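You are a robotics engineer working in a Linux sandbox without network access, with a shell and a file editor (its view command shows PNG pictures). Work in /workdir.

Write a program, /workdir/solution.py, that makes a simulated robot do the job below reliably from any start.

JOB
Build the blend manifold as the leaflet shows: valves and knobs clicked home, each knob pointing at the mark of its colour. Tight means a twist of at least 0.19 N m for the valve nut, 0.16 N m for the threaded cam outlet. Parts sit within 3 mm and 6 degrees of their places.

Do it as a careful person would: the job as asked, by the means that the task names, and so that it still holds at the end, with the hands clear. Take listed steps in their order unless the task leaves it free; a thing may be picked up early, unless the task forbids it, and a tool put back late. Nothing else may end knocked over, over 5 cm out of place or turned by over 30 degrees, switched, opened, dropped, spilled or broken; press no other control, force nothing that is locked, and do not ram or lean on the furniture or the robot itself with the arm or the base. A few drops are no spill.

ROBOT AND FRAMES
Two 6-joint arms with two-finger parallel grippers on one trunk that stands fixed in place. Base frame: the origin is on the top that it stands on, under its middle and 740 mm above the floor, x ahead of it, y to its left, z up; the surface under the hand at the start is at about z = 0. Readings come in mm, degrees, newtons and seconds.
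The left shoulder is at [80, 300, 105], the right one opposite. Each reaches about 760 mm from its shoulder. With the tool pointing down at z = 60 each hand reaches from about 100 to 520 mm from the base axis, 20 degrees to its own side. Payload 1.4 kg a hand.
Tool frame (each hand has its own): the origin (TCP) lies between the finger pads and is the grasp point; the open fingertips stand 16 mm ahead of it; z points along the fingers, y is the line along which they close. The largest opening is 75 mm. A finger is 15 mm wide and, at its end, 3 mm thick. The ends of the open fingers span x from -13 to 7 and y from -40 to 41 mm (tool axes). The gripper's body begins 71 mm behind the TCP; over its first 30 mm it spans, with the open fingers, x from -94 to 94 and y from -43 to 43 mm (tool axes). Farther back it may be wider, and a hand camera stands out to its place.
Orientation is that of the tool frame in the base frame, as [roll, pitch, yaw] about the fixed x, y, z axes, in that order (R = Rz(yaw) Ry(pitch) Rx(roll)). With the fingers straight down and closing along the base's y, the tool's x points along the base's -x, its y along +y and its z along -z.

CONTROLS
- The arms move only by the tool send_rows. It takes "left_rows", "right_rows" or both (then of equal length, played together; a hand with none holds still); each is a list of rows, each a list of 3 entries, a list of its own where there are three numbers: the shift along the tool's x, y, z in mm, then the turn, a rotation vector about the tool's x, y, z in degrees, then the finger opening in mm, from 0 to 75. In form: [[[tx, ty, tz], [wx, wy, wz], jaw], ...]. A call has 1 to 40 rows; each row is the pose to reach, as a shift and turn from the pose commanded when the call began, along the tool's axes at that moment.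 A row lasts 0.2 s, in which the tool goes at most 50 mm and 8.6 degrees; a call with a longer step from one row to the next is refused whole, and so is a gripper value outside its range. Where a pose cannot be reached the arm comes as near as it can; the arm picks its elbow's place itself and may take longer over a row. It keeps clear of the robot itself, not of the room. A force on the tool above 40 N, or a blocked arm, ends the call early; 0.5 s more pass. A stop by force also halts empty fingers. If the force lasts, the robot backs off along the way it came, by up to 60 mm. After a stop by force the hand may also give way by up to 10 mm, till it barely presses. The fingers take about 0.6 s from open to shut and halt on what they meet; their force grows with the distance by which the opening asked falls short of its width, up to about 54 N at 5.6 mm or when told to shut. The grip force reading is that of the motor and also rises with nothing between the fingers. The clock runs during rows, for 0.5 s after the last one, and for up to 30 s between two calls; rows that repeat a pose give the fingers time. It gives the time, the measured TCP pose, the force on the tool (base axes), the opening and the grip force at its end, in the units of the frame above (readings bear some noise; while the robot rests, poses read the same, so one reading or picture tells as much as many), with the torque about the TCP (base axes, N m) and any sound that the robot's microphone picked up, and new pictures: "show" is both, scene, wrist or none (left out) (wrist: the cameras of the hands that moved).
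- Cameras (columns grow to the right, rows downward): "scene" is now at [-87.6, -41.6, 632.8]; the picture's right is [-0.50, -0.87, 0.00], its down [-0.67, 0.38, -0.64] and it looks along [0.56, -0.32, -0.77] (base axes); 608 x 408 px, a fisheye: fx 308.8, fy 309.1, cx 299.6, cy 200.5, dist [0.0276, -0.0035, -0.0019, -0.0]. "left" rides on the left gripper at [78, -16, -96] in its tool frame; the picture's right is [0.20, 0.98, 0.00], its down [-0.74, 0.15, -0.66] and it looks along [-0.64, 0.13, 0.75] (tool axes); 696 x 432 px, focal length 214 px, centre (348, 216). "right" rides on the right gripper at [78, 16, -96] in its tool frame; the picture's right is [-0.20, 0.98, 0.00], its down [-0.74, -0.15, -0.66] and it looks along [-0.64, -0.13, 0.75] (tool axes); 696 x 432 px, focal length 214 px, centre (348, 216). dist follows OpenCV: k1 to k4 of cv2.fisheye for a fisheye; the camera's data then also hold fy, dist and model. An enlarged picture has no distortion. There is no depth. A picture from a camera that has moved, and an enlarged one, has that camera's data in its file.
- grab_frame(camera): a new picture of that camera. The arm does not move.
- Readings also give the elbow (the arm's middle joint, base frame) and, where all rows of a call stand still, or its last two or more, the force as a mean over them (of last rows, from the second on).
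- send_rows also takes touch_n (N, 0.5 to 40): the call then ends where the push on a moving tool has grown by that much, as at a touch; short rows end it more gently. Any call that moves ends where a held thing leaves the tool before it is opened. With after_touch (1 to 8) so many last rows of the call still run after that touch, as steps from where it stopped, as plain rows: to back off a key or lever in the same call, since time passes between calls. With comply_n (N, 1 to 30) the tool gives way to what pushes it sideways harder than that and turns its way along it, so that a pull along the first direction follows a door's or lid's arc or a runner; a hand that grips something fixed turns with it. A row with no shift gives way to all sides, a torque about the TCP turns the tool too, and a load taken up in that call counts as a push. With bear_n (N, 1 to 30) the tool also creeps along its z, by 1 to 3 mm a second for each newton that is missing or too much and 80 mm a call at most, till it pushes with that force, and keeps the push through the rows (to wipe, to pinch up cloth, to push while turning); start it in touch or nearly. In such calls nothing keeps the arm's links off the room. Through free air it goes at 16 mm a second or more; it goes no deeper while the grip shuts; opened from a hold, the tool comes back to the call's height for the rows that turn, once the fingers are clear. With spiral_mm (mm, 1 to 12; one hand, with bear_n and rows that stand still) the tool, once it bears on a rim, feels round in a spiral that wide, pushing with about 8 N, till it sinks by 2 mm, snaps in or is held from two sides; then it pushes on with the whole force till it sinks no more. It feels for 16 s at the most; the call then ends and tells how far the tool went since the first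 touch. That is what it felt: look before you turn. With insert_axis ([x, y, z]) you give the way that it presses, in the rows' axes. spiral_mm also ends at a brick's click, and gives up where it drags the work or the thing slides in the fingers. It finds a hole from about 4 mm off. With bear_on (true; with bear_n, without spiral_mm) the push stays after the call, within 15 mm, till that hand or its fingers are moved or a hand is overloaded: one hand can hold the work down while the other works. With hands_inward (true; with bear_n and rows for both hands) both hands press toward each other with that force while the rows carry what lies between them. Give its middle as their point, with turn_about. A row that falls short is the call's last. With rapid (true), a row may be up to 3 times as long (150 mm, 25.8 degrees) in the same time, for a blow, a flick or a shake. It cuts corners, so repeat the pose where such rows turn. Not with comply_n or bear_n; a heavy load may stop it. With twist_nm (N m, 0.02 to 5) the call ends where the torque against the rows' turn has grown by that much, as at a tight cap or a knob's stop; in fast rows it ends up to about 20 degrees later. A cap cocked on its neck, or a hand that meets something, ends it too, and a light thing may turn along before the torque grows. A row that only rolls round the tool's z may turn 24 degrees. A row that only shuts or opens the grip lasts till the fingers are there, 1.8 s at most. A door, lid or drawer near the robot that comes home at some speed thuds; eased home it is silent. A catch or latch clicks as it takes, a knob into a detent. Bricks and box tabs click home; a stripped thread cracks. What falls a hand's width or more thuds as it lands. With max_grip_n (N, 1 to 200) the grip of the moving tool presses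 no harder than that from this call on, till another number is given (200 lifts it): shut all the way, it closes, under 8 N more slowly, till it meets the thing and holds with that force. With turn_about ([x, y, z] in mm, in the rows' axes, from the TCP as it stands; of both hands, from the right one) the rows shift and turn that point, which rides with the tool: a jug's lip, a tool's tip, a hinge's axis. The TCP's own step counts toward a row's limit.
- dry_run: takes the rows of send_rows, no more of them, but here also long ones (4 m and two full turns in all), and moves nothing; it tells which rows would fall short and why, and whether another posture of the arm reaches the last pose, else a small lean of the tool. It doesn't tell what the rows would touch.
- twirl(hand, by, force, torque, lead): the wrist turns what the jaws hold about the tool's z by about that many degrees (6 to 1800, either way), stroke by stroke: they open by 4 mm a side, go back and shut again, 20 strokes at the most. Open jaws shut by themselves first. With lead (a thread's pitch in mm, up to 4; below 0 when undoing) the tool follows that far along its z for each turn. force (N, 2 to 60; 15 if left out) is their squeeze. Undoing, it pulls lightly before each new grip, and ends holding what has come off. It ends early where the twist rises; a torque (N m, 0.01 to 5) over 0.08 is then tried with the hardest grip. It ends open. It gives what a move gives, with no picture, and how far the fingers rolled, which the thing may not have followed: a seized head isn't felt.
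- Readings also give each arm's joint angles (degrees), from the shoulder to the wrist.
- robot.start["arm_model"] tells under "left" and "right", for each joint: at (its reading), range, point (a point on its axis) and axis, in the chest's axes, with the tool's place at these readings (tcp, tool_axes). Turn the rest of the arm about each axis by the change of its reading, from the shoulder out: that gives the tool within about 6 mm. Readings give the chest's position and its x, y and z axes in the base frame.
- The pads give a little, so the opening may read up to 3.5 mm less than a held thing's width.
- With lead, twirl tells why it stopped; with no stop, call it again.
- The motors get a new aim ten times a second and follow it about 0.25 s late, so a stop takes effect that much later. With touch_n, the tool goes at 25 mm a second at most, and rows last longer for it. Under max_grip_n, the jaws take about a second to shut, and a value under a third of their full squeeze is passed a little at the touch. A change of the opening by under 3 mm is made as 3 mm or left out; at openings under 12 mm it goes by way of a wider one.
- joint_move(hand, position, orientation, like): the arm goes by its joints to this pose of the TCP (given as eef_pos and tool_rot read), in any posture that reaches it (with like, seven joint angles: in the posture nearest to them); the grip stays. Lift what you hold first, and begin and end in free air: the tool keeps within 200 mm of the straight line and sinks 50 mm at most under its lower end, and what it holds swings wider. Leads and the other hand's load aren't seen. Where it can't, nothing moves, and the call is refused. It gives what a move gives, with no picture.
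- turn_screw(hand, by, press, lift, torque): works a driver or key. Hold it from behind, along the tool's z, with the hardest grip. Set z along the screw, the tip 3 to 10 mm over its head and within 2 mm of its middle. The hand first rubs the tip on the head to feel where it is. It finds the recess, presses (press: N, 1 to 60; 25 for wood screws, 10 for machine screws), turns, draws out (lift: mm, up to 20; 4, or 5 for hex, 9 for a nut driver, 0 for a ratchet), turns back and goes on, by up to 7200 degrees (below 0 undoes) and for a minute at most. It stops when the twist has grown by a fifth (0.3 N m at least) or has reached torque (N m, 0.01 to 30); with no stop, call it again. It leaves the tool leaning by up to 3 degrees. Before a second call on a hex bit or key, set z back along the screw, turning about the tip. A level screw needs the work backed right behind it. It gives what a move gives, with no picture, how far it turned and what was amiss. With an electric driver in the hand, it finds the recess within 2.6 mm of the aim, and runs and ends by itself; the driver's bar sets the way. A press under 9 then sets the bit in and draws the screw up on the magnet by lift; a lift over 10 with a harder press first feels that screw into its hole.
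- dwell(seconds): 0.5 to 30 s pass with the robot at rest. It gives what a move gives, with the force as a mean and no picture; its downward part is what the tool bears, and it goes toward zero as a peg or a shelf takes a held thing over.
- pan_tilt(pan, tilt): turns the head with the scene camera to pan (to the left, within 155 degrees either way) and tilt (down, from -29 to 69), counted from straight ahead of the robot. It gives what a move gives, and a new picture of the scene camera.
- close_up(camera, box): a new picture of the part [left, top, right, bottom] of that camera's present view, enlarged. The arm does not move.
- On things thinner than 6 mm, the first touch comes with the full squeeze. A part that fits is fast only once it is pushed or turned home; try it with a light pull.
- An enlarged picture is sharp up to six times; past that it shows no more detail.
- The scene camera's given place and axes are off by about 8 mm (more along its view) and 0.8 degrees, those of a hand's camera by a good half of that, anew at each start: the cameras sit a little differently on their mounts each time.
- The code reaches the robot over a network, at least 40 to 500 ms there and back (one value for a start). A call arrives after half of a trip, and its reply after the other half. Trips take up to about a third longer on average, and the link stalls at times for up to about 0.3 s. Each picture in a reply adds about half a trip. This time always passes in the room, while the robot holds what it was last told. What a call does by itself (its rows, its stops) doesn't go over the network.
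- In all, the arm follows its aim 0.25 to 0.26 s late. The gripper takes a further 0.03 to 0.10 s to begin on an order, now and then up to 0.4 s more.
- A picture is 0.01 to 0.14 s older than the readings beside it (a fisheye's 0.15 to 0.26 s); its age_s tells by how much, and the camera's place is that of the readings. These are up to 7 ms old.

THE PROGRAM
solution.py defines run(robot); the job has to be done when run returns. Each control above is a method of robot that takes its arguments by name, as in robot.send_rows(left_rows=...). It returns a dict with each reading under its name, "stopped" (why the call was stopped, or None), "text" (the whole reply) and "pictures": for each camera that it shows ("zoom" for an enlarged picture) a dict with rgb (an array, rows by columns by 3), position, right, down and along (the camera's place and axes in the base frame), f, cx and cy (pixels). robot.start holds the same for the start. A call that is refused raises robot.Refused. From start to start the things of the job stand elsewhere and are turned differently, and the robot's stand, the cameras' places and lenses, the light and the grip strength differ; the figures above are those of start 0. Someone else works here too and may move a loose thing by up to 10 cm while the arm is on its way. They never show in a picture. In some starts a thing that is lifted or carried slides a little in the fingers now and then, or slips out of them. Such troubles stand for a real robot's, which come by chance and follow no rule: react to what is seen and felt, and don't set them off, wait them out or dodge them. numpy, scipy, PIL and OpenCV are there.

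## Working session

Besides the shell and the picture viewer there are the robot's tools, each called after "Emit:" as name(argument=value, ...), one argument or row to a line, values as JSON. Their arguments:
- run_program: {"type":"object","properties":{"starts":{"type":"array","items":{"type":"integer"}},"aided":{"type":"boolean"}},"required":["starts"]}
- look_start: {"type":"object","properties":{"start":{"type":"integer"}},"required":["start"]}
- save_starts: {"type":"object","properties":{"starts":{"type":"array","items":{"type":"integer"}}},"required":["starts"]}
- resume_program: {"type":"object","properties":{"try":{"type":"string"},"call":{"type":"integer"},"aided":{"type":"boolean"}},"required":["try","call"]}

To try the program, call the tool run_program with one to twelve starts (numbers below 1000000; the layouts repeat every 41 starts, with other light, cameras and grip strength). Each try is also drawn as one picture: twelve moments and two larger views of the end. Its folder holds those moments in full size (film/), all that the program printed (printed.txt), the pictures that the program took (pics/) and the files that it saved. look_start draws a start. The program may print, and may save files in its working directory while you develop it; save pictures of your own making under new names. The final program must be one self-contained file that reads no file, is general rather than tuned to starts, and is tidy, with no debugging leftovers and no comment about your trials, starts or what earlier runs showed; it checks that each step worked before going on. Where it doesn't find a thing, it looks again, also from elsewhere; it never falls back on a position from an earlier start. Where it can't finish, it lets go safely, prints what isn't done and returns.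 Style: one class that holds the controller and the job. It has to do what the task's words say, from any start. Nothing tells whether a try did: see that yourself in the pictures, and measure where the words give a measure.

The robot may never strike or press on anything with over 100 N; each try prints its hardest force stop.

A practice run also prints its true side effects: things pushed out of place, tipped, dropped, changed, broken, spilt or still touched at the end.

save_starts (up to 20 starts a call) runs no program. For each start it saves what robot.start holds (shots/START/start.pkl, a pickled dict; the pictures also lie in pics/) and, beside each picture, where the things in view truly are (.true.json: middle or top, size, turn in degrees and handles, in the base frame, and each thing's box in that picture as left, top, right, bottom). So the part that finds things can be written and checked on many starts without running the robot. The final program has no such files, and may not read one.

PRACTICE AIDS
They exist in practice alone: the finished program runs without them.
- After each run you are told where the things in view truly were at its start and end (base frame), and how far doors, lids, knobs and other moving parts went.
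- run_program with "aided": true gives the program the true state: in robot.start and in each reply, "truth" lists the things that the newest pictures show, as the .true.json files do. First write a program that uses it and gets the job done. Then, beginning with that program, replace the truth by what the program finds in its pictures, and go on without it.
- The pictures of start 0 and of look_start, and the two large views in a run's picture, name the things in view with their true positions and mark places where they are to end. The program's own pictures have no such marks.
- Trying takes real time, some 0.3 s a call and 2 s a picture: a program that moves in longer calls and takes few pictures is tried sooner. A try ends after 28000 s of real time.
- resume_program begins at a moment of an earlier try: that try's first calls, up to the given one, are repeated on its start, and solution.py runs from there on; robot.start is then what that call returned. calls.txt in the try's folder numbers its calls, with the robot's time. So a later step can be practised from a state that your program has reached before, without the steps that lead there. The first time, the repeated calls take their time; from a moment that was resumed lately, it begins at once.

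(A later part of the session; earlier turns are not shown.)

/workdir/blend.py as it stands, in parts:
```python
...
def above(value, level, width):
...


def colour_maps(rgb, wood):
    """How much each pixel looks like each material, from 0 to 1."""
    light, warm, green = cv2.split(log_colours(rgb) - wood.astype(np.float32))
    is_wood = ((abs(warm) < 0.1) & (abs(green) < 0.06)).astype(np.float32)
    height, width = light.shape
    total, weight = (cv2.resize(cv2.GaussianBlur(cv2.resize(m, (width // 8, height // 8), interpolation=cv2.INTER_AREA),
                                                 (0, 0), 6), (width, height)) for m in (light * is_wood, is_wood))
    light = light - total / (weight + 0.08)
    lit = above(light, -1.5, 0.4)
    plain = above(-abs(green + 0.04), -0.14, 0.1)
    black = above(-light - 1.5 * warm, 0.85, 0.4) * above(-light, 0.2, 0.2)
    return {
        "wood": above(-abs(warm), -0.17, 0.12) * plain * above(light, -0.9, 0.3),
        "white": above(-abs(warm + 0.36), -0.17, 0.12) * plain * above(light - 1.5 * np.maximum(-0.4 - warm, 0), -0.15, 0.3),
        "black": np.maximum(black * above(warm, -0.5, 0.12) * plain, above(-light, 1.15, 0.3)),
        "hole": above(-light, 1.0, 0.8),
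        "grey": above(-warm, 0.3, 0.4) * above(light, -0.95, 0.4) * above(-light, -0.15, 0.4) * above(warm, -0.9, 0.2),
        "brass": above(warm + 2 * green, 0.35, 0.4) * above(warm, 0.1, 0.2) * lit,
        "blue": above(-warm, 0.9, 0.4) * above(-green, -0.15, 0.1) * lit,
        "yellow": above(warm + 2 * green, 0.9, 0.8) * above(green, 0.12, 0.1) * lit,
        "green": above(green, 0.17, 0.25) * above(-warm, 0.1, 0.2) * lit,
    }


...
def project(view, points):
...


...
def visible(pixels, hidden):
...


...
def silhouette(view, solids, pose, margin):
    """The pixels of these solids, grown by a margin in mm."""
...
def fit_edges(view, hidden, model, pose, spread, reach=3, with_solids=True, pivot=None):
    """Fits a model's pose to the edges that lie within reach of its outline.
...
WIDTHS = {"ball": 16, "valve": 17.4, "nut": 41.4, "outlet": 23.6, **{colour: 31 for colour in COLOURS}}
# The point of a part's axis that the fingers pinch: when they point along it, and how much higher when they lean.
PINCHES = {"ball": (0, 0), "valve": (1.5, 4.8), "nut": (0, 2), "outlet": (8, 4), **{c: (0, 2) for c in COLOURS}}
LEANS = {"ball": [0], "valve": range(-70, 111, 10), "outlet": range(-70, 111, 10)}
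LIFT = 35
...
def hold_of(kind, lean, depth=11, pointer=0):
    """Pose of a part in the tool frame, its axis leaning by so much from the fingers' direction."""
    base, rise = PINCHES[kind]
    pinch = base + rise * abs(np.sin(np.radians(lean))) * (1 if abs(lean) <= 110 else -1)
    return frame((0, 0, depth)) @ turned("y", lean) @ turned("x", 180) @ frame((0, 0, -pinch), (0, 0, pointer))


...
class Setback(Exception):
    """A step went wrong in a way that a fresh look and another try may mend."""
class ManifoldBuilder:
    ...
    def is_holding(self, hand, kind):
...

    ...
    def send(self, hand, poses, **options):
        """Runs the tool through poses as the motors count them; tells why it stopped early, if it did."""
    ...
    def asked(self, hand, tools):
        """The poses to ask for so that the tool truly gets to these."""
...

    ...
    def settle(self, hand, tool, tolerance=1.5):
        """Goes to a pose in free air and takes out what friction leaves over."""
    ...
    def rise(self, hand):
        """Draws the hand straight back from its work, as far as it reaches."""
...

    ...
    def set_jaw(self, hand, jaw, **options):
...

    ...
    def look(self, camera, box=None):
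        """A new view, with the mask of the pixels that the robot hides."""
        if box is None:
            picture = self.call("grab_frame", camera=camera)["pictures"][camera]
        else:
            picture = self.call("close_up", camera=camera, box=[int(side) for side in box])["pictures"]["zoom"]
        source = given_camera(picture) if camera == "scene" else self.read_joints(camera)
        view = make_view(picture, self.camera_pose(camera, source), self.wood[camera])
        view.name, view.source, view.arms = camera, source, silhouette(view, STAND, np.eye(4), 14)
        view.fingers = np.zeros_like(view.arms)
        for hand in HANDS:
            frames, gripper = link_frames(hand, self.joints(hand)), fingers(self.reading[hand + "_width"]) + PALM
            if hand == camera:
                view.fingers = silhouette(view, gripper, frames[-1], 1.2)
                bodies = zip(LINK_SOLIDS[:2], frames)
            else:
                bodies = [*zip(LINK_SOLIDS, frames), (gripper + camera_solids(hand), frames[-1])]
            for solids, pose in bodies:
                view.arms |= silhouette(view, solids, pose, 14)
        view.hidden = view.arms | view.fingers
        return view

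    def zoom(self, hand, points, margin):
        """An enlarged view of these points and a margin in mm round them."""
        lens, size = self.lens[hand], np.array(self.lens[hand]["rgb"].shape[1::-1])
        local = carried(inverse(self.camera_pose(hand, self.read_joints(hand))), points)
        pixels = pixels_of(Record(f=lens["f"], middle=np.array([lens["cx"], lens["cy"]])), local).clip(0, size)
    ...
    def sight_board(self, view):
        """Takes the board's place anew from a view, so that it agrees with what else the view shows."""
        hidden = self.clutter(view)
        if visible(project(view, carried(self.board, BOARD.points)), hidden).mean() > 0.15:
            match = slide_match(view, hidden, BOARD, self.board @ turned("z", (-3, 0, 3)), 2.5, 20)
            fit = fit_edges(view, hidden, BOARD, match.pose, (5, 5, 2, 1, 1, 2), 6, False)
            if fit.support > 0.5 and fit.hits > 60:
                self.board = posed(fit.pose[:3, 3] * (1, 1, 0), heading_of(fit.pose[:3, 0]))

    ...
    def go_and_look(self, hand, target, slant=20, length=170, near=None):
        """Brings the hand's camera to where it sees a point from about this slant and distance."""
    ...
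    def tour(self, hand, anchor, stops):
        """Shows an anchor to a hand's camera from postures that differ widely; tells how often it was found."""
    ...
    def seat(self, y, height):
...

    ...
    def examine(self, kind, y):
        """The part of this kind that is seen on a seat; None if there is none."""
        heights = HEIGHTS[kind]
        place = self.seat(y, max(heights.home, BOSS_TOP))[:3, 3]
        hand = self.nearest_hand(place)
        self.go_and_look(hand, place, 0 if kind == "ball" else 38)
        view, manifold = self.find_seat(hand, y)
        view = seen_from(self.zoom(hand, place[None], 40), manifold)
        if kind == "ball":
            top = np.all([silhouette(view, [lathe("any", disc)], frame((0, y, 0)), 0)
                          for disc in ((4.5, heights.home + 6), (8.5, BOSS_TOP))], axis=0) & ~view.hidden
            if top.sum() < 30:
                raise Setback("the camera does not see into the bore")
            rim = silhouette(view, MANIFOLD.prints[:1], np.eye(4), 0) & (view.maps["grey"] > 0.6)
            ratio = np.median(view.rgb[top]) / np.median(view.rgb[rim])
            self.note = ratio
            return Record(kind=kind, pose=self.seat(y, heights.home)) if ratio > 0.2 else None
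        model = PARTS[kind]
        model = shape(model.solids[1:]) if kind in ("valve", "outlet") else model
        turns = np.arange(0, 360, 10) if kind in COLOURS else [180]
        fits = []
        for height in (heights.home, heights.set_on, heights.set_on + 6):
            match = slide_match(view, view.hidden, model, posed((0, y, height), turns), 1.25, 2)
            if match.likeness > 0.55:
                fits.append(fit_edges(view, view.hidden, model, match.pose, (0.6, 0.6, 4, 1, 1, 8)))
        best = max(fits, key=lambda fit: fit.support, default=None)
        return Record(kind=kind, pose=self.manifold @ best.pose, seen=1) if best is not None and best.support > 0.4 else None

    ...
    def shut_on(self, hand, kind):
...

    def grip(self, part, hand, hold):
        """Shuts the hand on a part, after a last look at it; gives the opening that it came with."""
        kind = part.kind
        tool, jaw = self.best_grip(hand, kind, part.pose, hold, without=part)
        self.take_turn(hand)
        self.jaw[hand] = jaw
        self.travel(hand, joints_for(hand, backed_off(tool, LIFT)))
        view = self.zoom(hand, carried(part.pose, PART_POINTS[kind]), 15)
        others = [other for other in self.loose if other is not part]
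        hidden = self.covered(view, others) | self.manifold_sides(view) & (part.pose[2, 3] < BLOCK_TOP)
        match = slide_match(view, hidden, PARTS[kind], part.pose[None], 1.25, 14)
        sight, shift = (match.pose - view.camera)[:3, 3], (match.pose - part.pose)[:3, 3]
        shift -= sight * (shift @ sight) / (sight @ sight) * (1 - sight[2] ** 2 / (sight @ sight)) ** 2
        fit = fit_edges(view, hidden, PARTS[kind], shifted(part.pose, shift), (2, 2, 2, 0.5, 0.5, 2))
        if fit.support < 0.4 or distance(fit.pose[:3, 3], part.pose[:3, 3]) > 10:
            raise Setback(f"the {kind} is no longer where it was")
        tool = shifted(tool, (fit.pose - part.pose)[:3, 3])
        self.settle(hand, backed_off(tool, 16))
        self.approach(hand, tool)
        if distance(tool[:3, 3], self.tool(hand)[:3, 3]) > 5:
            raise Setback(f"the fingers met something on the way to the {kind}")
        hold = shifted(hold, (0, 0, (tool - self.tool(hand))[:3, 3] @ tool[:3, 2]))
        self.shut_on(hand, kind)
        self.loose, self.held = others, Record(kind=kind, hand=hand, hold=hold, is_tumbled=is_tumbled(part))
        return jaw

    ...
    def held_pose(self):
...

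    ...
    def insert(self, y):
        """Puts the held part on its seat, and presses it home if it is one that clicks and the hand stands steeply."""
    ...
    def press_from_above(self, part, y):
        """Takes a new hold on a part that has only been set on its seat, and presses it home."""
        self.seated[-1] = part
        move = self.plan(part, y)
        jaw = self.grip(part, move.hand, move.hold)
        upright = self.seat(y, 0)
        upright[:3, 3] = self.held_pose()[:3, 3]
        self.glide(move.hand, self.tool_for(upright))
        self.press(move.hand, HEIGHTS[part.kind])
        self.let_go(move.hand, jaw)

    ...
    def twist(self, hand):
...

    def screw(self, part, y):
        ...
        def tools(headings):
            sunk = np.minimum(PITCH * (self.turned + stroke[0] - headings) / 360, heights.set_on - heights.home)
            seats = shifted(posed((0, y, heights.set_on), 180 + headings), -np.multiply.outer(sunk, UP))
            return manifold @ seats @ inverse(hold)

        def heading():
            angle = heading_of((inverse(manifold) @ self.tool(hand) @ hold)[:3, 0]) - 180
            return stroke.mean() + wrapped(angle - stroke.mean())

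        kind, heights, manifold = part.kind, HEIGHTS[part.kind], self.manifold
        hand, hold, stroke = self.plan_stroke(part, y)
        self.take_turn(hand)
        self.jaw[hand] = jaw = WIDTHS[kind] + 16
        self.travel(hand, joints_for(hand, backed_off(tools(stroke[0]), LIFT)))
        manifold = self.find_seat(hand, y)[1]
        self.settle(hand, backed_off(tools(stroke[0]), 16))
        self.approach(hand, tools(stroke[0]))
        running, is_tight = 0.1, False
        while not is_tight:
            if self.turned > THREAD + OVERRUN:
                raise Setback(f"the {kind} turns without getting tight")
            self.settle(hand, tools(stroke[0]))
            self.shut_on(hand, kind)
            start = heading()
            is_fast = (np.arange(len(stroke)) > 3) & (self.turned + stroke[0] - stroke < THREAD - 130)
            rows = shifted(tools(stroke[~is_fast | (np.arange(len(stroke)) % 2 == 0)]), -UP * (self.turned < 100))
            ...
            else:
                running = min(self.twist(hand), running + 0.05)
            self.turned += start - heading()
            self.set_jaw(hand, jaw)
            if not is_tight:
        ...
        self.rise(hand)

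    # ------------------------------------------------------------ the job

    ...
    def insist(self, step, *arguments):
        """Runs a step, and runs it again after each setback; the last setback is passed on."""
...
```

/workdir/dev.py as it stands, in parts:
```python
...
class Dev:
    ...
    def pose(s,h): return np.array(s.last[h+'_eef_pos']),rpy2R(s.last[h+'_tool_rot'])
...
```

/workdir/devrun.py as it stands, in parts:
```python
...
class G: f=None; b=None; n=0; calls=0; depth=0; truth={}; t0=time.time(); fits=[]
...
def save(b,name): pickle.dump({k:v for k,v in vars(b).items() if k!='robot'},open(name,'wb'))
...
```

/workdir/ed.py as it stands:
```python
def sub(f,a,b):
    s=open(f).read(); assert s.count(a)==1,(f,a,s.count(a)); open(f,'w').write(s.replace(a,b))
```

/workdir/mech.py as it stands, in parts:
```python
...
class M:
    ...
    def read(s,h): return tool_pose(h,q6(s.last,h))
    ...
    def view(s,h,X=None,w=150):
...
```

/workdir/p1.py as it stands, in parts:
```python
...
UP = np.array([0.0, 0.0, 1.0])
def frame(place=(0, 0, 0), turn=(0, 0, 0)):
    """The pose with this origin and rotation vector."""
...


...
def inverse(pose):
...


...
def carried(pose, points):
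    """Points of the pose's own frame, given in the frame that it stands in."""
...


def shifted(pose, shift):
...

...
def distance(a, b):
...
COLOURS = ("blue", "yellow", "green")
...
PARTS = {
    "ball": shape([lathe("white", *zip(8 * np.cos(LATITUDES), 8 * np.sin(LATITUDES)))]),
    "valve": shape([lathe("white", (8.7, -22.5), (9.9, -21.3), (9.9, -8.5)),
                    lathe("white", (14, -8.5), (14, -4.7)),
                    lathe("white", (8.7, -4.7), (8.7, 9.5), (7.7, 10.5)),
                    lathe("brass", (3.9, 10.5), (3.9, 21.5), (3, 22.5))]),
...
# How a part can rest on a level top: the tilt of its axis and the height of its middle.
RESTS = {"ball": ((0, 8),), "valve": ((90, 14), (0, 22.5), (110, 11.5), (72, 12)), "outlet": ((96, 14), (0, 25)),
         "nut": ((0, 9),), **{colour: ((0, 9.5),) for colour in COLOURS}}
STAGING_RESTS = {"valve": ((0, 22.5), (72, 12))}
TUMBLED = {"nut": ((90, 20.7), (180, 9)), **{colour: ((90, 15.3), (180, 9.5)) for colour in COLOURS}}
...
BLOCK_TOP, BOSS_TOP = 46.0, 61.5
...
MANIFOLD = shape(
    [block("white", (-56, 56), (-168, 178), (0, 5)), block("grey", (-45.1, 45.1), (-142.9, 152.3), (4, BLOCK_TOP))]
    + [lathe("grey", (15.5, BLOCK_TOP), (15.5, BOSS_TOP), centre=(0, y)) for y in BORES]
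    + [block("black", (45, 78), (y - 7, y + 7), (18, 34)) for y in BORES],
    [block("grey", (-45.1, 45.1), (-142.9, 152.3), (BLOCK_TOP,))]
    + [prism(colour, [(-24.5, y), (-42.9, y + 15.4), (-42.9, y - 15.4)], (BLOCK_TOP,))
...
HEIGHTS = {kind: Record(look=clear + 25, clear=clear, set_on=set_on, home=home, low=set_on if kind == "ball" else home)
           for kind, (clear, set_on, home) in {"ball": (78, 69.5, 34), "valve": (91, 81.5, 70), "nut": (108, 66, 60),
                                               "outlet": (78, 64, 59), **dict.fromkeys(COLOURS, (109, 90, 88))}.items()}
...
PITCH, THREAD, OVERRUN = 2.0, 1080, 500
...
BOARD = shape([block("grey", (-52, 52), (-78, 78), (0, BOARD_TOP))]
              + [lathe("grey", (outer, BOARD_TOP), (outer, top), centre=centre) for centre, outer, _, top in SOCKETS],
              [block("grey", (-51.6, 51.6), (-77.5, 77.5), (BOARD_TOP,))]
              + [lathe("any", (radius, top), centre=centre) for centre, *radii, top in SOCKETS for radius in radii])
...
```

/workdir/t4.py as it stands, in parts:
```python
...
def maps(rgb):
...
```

View /workdir/m1.png

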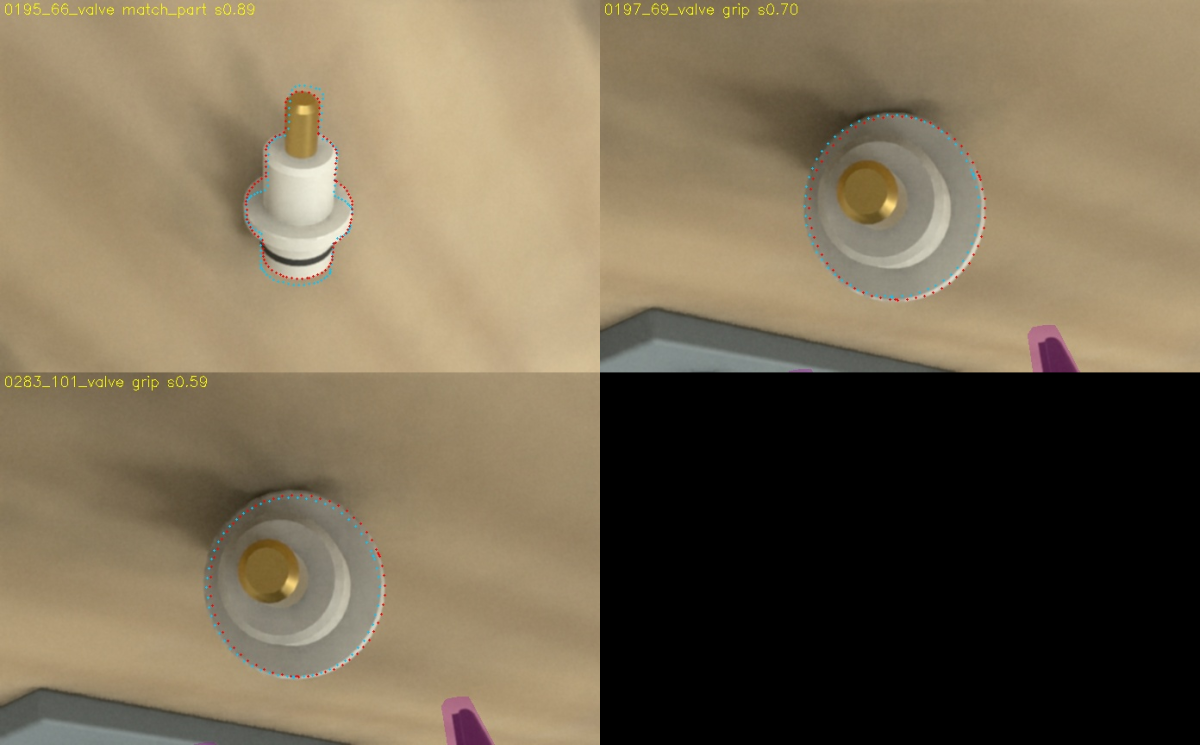

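```bash
cd /workdir && python - <<'E'
from ed import sub
sub('p1.py','(110, 11.5), (72, 12)), "outlet"','(110, 11.5), (72, 16)), "outlet"')
sub('p1.py','((0, 22.5), (72, 12))}','((0, 22.5), (72, 16))}')
sub('p2.py','''        "hole": above''','''        "glossy black": above(-abs(warm + 0.36), -0.2, 0.12) * plain * above(-light, 0.05, 0.3) + above(-light, 0.65, 0.3) * plain,
        "hole": above''')
sub('p5.py','''        view.hidden = view.arms | view.fingers
''','''        view.hidden = view.arms | view.fingers
        if self.leaflet is not None:
            grey = silhouette(view, MANIFOLD.solids, self.manifold, 4)
            if self.board is not None:
                grey |= silhouette(view, BOARD.solids, self.board, 4)
            view.maps["black"] = np.maximum(view.maps["black"], view.maps["glossy black"].clip(0, 1) * ~grey)
''')
sub('p5.py','''        if visible(project(view, carried(self.board, BOARD.points)), hidden).mean() > 0.15:
''','''        shown = visible(project(view, carried(self.board, BOARD.points)), hidden).mean()
        if shown > 0.15 and distance(view.camera[:3, 3], self.board[:3, 3]) < 300:
''')
sub('p4.py','''# The point of a part's axis that the fingers pinch: when they point along it, and how much higher when they lean.
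PINCHES = {"ball": (0, 0), "valve": (1.5, 4.8), "nut": (0, 2), "outlet": (8, 4), **{c: (0, 2) for c in COLOURS}}
''','''# How far down a part's axis the fingertips may reach, and the corners (x, z) of their pads in the tool frame.
LOWEST_PINCH = {"valve": -1.9, "outlet": 2.5, "nut": -5, **dict.fromkeys(COLOURS, -5)}
PAD = np.array([(6.5, 16), (-5.5, 16), (-18, 0), (6.5, 0)])
''')
sub('p4.py','''    base, rise = PINCHES[kind]
    pinch = base + rise * abs(np.sin(np.radians(lean))) * (1 if abs(lean) <= 110 else -1)
''','''    reaches = (PAD[:4 if kind == "valve" else 2] - (0, 11)) @ (np.sin(np.radians(lean)), np.cos(np.radians(lean)))
    pinch = LOWEST_PINCH[kind] + reaches.max() if kind != "ball" and abs(lean) <= 110 else 0
''')
sub('p6.py','''        fit = fit_edges(view, hidden, PARTS[kind], shifted(part.pose, shift), (2, 2, 2, 0.5, 0.5, 2))
''','''        wobble = 4 if part.pose[2, 3] > BOSS_TOP else 0.5
        fit = fit_edges(view, hidden, PARTS[kind], shifted(part.pose, shift), (2.5, 2.5, 2.5, wobble, wobble, 2))
''')
sub('p6.py','''        self.go_and_look(hand, place, 0 if kind == "ball" else 38)
''','''        self.go_and_look(hand, place, 0 if kind == "ball" else 38 if kind in COLOURS else 50)
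''')
sub('p6.py','''                fits.append(fit_edges(view, view.hidden, model, match.pose, (0.6, 0.6, 4, 1, 1, 8)))
''','''                match.pose[:3, 3], wobble = (0, y, height), 1 if height == heights.home else 5
                fits.append(fit_edges(view, view.hidden, model, match.pose, (0.5, 0.5, 4, wobble, wobble, 8),
                                      pivot=np.array([0, y, min(height, BOSS_TOP) if kind == "valve" else height])))
''')
sub('p6.py','''        upright = self.seat(y, 0)
        upright[:3, 3] = self.held_pose()[:3, 3]
''','''        upright, foot = self.seat(y, 0), PARTS[part.kind].points[:, 2].min() * UP
        upright[:3, 3] = carried(self.held_pose(), foot) - foot
''')
s=open('p6.py').read()
a=s.index('        running, is_tight = 0.1, False'); b=s.index('    # ------------------------------------------------------------ the job')
s=s[:a]+'''        running, strain = [0.08], 0
        while strain < 5:
            if self.turned > THREAD + OVERRUN:
                raise Setback(f"the {kind} turns without getting tight")
            self.settle(hand, tools(stroke[0]))
            self.shut_on(hand, kind)
            start = heading()
            free = stroke[self.turned + start - stroke < THREAD - 100]
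            if len(free) > 6 and not turn(np.r_[free[:4], free[5::2], free[-1]], twist_nm=0.15):
                running.append(self.twist(hand))
            angle = heading() if len(free) < len(stroke) or heading() > stroke[-1] + 8 else stroke[-1]
            while angle > stroke[-1] and strain < 5:
                angle -= 2 if self.twist(hand) > np.median(running) + 0.07 else 6
                turn(np.array([angle] * 2), twist_nm=0.3)
                excess = self.twist(hand) - np.median(running)
                strain += (excess > 0.17) + 5 * (excess > 0.33)
            self.turned += start - heading()
            self.set_jaw(hand, jaw)
            if strain < 5:
                self.send(hand, self.asked(hand, tools(np.r_[np.arange(heading(), stroke[0], 7.5), stroke[0]])))
        self.rise(hand)

'''+s[b:]
s=s.replace('''        kind, heights, manifold = part.kind, HEIGHTS[part.kind], self.manifold
''','''        def turn(headings, **options):
            stopped = self.send(hand, self.asked(hand, shifted(tools(headings), -UP * (self.turned < 100))), **options)
            if not self.is_holding(hand, kind):
                raise Setback(f"the fingers slid off the {kind}")
            return stopped

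        kind, heights, manifold = part.kind, HEIGHTS[part.kind], self.manifold
''')
open('p6.py','w').write(s)
E
sh build.sh; python - <<'E'
from blend import *
for k in('valve','outlet','nut','blue'): print(k,[(l,round(float((inverse(hold_of(k,l))@[0,0,11,1])[2]),1)) for l in (-70,-60,-30,0,30,60,90,110)])
E
cat > solution.py <<'E'
import sys; sys.path.insert(0,'/workdir')
from devrun import *
def run(robot):
    b=start(robot); blend.print=log; tour=ManifoldBuilder.tour
    b.tour=lambda hand,anchor,n: tour(b,hand,anchor,2*n+2)
    b.insist(b.prepare); del b.tour; save(b,f'state_0_{G.calls}.pkl')
E
```

```text
valve [(-70, 11.3), (-60, 8.2), (-30, 5.2), (0, 3.1), (30, 5.7), (60, 6.2), (90, 4.6), (110, 8.0)]
outlet [(-70, 9.4), (-60, 9.8), (-30, 9.6), (0, 7.5), (30, 10.1), (60, 10.6), (90, 9.0), (110, 6.9)]
nut [(-70, 1.9), (-60, 2.3), (-30, 2.1), (0, 0.0), (30, 2.6), (60, 3.1), (90, 1.5), (110, -0.6)]
blue [(-70, 1.9), (-60, 2.3), (-30, 2.1), (0, 0.0), (30, 2.6), (60, 3.1), (90, 1.5), (110, -0.6)]
```

Emit:
run_program(
  starts=[1,3,7,9,13,15],
)

```text
start 1: the program ran to its end; ended at 296 s after 161 calls; force stops 0; side effects: none; picture: runs/038_start1/film.png
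truly, at the start (base frame, mm): check ball middle [469.0, 109.0, 8.0], turned -34.0 degrees; check ball middle [479.0, -218.0, 8.0], turned 141.0 degrees; metering valve middle [418.0, 141.0, 14.0], turned 65.0 degrees; valve nut middle [454.0, -550.0, 9.0], turned 38.0 degrees; blue knob middle [474.0, -649.0, 10.0], turned -72.0 degrees; metering valve middle [425.0, 79.0, 14.0], turned -13.0 degrees; yellow knob middle [367.0, -589.0, 10.0], turned 26.0 degrees; metering valve middle [479.0, -55.0, 12.0], turned -88.0 degrees; valve nut middle [160.0, -724.0, 9.0], turned -14.0 degrees; green knob middle [192.0, -601.0, 10.0], turned 106.0 degrees; threaded cam outlet middle [237.0, 131.0, 14.0], turned -32.0 degrees; manifold parts board middle [330.0, 45.0, 9.0], turned -90.0 degrees
truly, at the end (base frame, mm): check ball middle [469.0, 109.0, 8.0], turned -34.0 degrees; check ball middle [479.0, -218.0, 8.0], turned 141.0 degrees; metering valve middle [418.0, 141.0, 14.0], turned 65.0 degrees; valve nut middle [454.0, -550.0, 9.0], turned 38.0 degrees; blue knob middle [474.0, -649.0, 10.0], turned -72.0 degrees; metering valve middle [425.0, 79.0, 14.0], turned -13.0 degrees; valve nut middle [451.0, -743.0, 9.0], turned 52.0 degrees; yellow knob middle [367.0, -589.0, 10.0], turned 26.0 degrees; metering valve middle [479.0, -55.0, 12.0], turned -88.0 degrees; valve nut middle [160.0, -724.0, 9.0], turned -14.0 degrees; green knob middle [192.0, -601.0, 10.0], turned 106.0 degrees; threaded cam outlet middle [237.0, 131.0, 14.0], turned -32.0 degrees

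start 3: the program ran to its end; ended at 297 s after 161 calls; force stops 0; side effects: none; picture: runs/038_start3/film.png
truly, at the start (base frame, mm): check ball middle [212.0, 217.0, 8.0], turned 148.0 degrees; check ball middle [510.0, 191.0, 8.0], turned -131.0 degrees; metering valve middle [299.0, 214.0, 23.0], turned 160.0 degrees; valve nut middle [378.0, -491.0, 9.0], turned -87.0 degrees; blue knob middle [494.0, -495.0, 10.0], turned 3.0 degrees; metering valve middle [467.0, 147.0, 14.0], turned -55.0 degrees; valve nut middle [221.0, -251.0, 9.0], turned -165.0 degrees; yellow knob middle [422.0, -335.0, 10.0], turned -157.0 degrees; metering valve middle [446.0, 1.0, 14.0], turned 23.0 degrees; valve nut middle [262.0, -630.0, 9.0], turned 119.0 degrees; green knob middle [458.0, -405.0, 10.0], turned 27.0 degrees; threaded cam outlet middle [460.0, -236.0, 14.0], turned 36.0 degrees; manifold parts board middle [322.0, 181.0, 9.0], turned -111.0 degrees; leaflet middle [618.0, -109.0, 133.0], turned -89.0 degrees
truly, at the end (base frame, mm): check ball middle [212.0, 217.0, 8.0], turned 148.0 degrees; check ball middle [191.0, -146.0, 8.0], turned -45.0 degrees; check ball middle [510.0, 191.0, 8.0], turned -131.0 degrees; metering valve middle [299.0, 214.0, 23.0], turned 160.0 degrees; valve nut middle [378.0, -491.0, 9.0], turned -87.0 degrees; blue knob middle [494.0, -495.0, 10.0], turned 3.0 degrees; metering valve middle [467.0, 147.0, 14.0], turned -55.0 degrees; valve nut middle [221.0, -251.0, 9.0], turned -165.0 degrees; yellow knob middle [422.0, -335.0, 10.0], turned -157.0 degrees; metering valve middle [446.0, 1.0, 14.0], turned 23.0 degrees; valve nut middle [262.0, -630.0, 9.0], turned 119.0 degrees; green knob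 middle [458.0, -405.0, 10.0], turned 27.0 degrees; threaded cam outlet middle [460.0, -236.0, 14.0], turned 36.0 degrees

start 7: the program ran to its end; ended at 313 s after 159 calls; force stops 0; side effects: none; picture: runs/038_start7/film.png
truly, at the start (base frame, mm): check ball middle [403.0, 162.0, 8.0], turned -73.0 degrees; check ball middle [466.0, -106.0, 8.0], turned -56.0 degrees; metering valve middle [141.0, 192.0, 14.0], turned 13.0 degrees; valve nut middle [329.0, -581.0, 9.0], turned -74.0 degrees; blue knob middle [314.0, -666.0, 10.0], turned -123.0 degrees; metering valve middle [272.0, 113.0, 14.0], turned -173.0 degrees; valve nut middle [214.0, -605.0, 9.0], turned 63.0 degrees; yellow knob middle [419.0, -484.0, 10.0], turned -125.0 degrees; metering valve middle [291.0, 7.0, 11.0], turned 104.0 degrees; green knob middle [370.0, -414.0, 10.0], turned -108.0 degrees; threaded cam outlet middle [406.0, -90.0, 14.0], turned -130.0 degrees; leaflet middle [602.0, -236.0, 133.0], turned -90.0 degrees; manifold parts board middle [189.0, 110.0, 9.0], turned -105.0 degrees
truly, at the end (base frame, mm): check ball middle [154.0, -169.0, 8.0], turned -149.0 degrees; check ball middle [403.0, 162.0, 8.0], turned -73.0 degrees; check ball middle [466.0, -106.0, 8.0], turned -56.0 degrees; metering valve middle [141.0, 192.0, 14.0], turned 13.0 degrees; valve nut middle [329.0, -581.0, 9.0], turned -74.0 degrees; blue knob middle [314.0, -666.0, 10.0], turned -123.0 degrees; metering valve middle [272.0, 113.0, 14.0], turned -173.0 degrees; valve nut middle [214.0, -605.0, 9.0], turned 63.0 degrees; yellow knob middle [419.0, -484.0, 10.0], turned -125.0 degrees; metering valve middle [291.0, 7.0, 11.0], turned 104.0 degrees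; valve nut middle [146.0, -333.0, 9.0], turned -90.0 degrees; green knob middle [370.0, -414.0, 10.0], turned -108.0 degrees; threaded cam outlet middle [406.0, -90.0, 14.0], turned -130.0 degrees

start 9: the program ran to its end; ended at 280 s after 160 calls; force stops 0; side effects: none; picture: runs/038_start9/film.png
truly, at the start (base frame, mm): check ball middle [509.0, 18.0, 8.0], turned 176.0 degrees; check ball middle [506.0, -123.0, 8.0], turned -114.0 degrees; metering valve middle [213.0, 175.0, 14.0], turned -105.0 degrees; valve nut middle [459.0, -312.0, 9.0], turned 123.0 degrees; blue knob middle [322.0, -432.0, 10.0], turned -34.0 degrees; metering valve middle [396.0, 162.0, 32.0], turned 89.0 degrees; valve nut middle [190.0, -346.0, 9.0], turned -102.0 degrees; yellow knob middle [398.0, -374.0, 10.0], turned 87.0 degrees; metering valve middle [326.0, 37.0, 14.0], turned -164.0 degrees; valve nut middle [305.0, -525.0, 9.0], turned 58.0 degrees; green knob middle [467.0, -382.0, 10.0], turned 53.0 degrees; threaded cam outlet middle [495.0, -46.0, 14.0], turned 17.0 degrees; manifold parts board middle [368.0, 162.0, 9.0], turned -91.0 degrees; leaflet middle [650.0, -144.0, 133.0], turned -92.0 degrees
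truly, at the end (base frame, mm): check ball middle [259.0, 83.0, 8.0], turned 108.0 degrees; check ball middle [509.0, 18.0, 8.0], turned 176.0 degrees; check ball middle [506.0, -123.0, 8.0], turned -114.0 degrees; metering valve middle [213.0, 175.0, 14.0], turned -105.0 degrees; valve nut middle [459.0, -312.0, 9.0], turned 123.0 degrees; blue knob middle [322.0, -432.0, 10.0], turned -34.0 degrees; metering valve middle [396.0, 162.0, 32.0], turned 89.0 degrees; valve nut middle [190.0, -346.0, 9.0], turned -102.0 degrees; yellow knob middle [398.0, -374.0, 10.0], turned 87.0 degrees; metering valve middle [326.0, 37.0, 14.0], turned -164.0 degrees; valve nut middle [305.0, -525.0, 9.0], turned 58.0 degrees; green knob middle [467.0, -382.0, 10.0], turned 53.0 degrees; threaded cam outlet middle [495.0, -46.0, 14.0], turned 17.0 degrees

start 13: the program ran to its end; ended at 298 s after 159 calls; force stops 0; side effects: none; picture: runs/038_start13/film.png
truly, at the start (base frame, mm): check ball middle [486.0, 54.0, 8.0], turned 14.0 degrees; check ball middle [399.0, -164.0, 8.0], turned 59.0 degrees; metering valve middle [320.0, 235.0, 14.0], turned 118.0 degrees; valve nut middle [453.0, -534.0, 9.0], turned -154.0 degrees; blue knob middle [184.0, -593.0, 10.0], turned -56.0 degrees; metering valve middle [401.0, 146.0, 14.0], turned -126.0 degrees; valve nut middle [207.0, -294.0, 9.0], turned 67.0 degrees; metering valve middle [240.0, -4.0, 12.0], turned 126.0 degrees; valve nut middle [412.0, -428.0, 9.0], turned 125.0 degrees; green knob middle [356.0, -569.0, 10.0], turned 96.0 degrees; threaded cam outlet middle [201.0, -110.0, 14.0], turned -118.0 degrees; leaflet middle [595.0, -189.0, 133.0], turned -86.0 degrees; manifold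 parts board middle [149.0, 62.0, 9.0], turned -121.0 degrees
truly, at the end (base frame, mm): check ball middle [227.0, 212.0, 8.0], turned -12.0 degrees; check ball middle [486.0, 54.0, 8.0], turned 14.0 degrees; check ball middle [399.0, -164.0, 8.0], turned 59.0 degrees; metering valve middle [320.0, 235.0, 14.0], turned 118.0 degrees; valve nut middle [453.0, -534.0, 9.0], turned -154.0 degrees; blue knob middle [184.0, -593.0, 10.0], turned -56.0 degrees; metering valve middle [401.0, 146.0, 14.0], turned -126.0 degrees; valve nut middle [207.0, -294.0, 9.0], turned 67.0 degrees; yellow knob middle [235.0, -456.0, 10.0], turned -45.0 degrees; metering valve middle [240.0, -4.0, 12.0], turned 126.0 degrees; valve nut middle [412.0, -428.0, 9.0], turned 125.0 degrees; green knob middle [356.0, -569.0, 10.0], turned 96.0 degrees; threaded cam outlet middle [201.0, -110.0, 14.0], turned -118.0 degrees

start 15: the program ran to its end; ended at 254 s after 160 calls; force stops 0; side effects: none; picture: runs/038_start15/film.png
truly, at the start (base frame, mm): check ball middle [157.0, 204.0, 8.0], turned 36.0 degrees; metering valve middle [238.0, 145.0, 11.0], turned -38.0 degrees; valve nut middle [323.0, -329.0, 9.0], turned 167.0 degrees; metering valve middle [274.0, 163.0, 14.0], turned 47.0 degrees; valve nut middle [689.0, -383.0, 9.0], turned -140.0 degrees; yellow knob middle [613.0, -216.0, 10.0], turned 26.0 degrees; metering valve middle [373.0, 131.0, 12.0], turned -17.0 degrees; valve nut middle [393.0, -421.0, 9.0], turned -38.0 degrees; green knob middle [690.0, -294.0, 10.0], turned 74.0 degrees; threaded cam outlet middle [384.0, 202.0, 14.0], turned 32.0 degrees; manifold parts board middle [211.0, 33.0, 9.0], turned -44.0 degrees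; leaflet middle [647.0, 10.0, 133.0], turned -38.0 degrees
truly, at the end (base frame, mm): check ball middle [158.0, -41.0, 8.0], turned -141.0 degrees; check ball middle [157.0, 204.0, 8.0], turned 36.0 degrees; metering valve middle [238.0, 145.0, 11.0], turned -38.0 degrees; valve nut middle [323.0, -329.0, 9.0], turned 167.0 degrees; blue knob middle [685.0, -473.0, 10.0], turned -116.0 degrees; metering valve middle [274.0, 163.0, 14.0], turned 47.0 degrees; valve nut middle [689.0, -383.0, 9.0], turned -140.0 degrees; yellow knob middle [613.0, -216.0, 10.0], turned 26.0 degrees; metering valve middle [373.0, 131.0, 12.0], turned -17.0 degrees; valve nut middle [393.0, -421.0, 9.0], turned -38.0 degrees; green knob middle [690.0, -294.0, 10.0], turned 74.0 degrees; threaded cam outlet middle [384.0, 202.0, 14.0], turned 32.0 degrees
```

```bash
cd /workdir && ls && wc -l p[0-9].py
```

```text
D.npy
L.sh
S.py
__pycache__
a.txt
b.txt
blend.py
build.sh
cal.pkl
cal2.pkl
dev.py
devrun.py
ed.py
m1.png
m2.png
mech.py
mont.py
p1.py
p1_old.py.txt
p2.py
p3.py
p4.py
p5.py
p6.py
parts.pkl
pics
resume.txt
runs
shots
show.py
solution.py
start0
stub_job.txt
t1.py
t10.py
t11.py
t12.py
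t13.py
t14.py
t15.py
t16.py
t17.py
t18.py
t19.py
t2.py
t20.py
t21.py
t22.py
t23.py
t24.py
t25.py
t26.py
t27.py
t28.py
t29.py
t3.py
t30.py
t4.py
t5.py
t6.py
t7.py
t8.py
t9.py
vt.py
  312 p1.py
  204 p2.py
  122 p3.py
  137 p4.py
  477 p5.py
  474 p6.py
 1726 total
```

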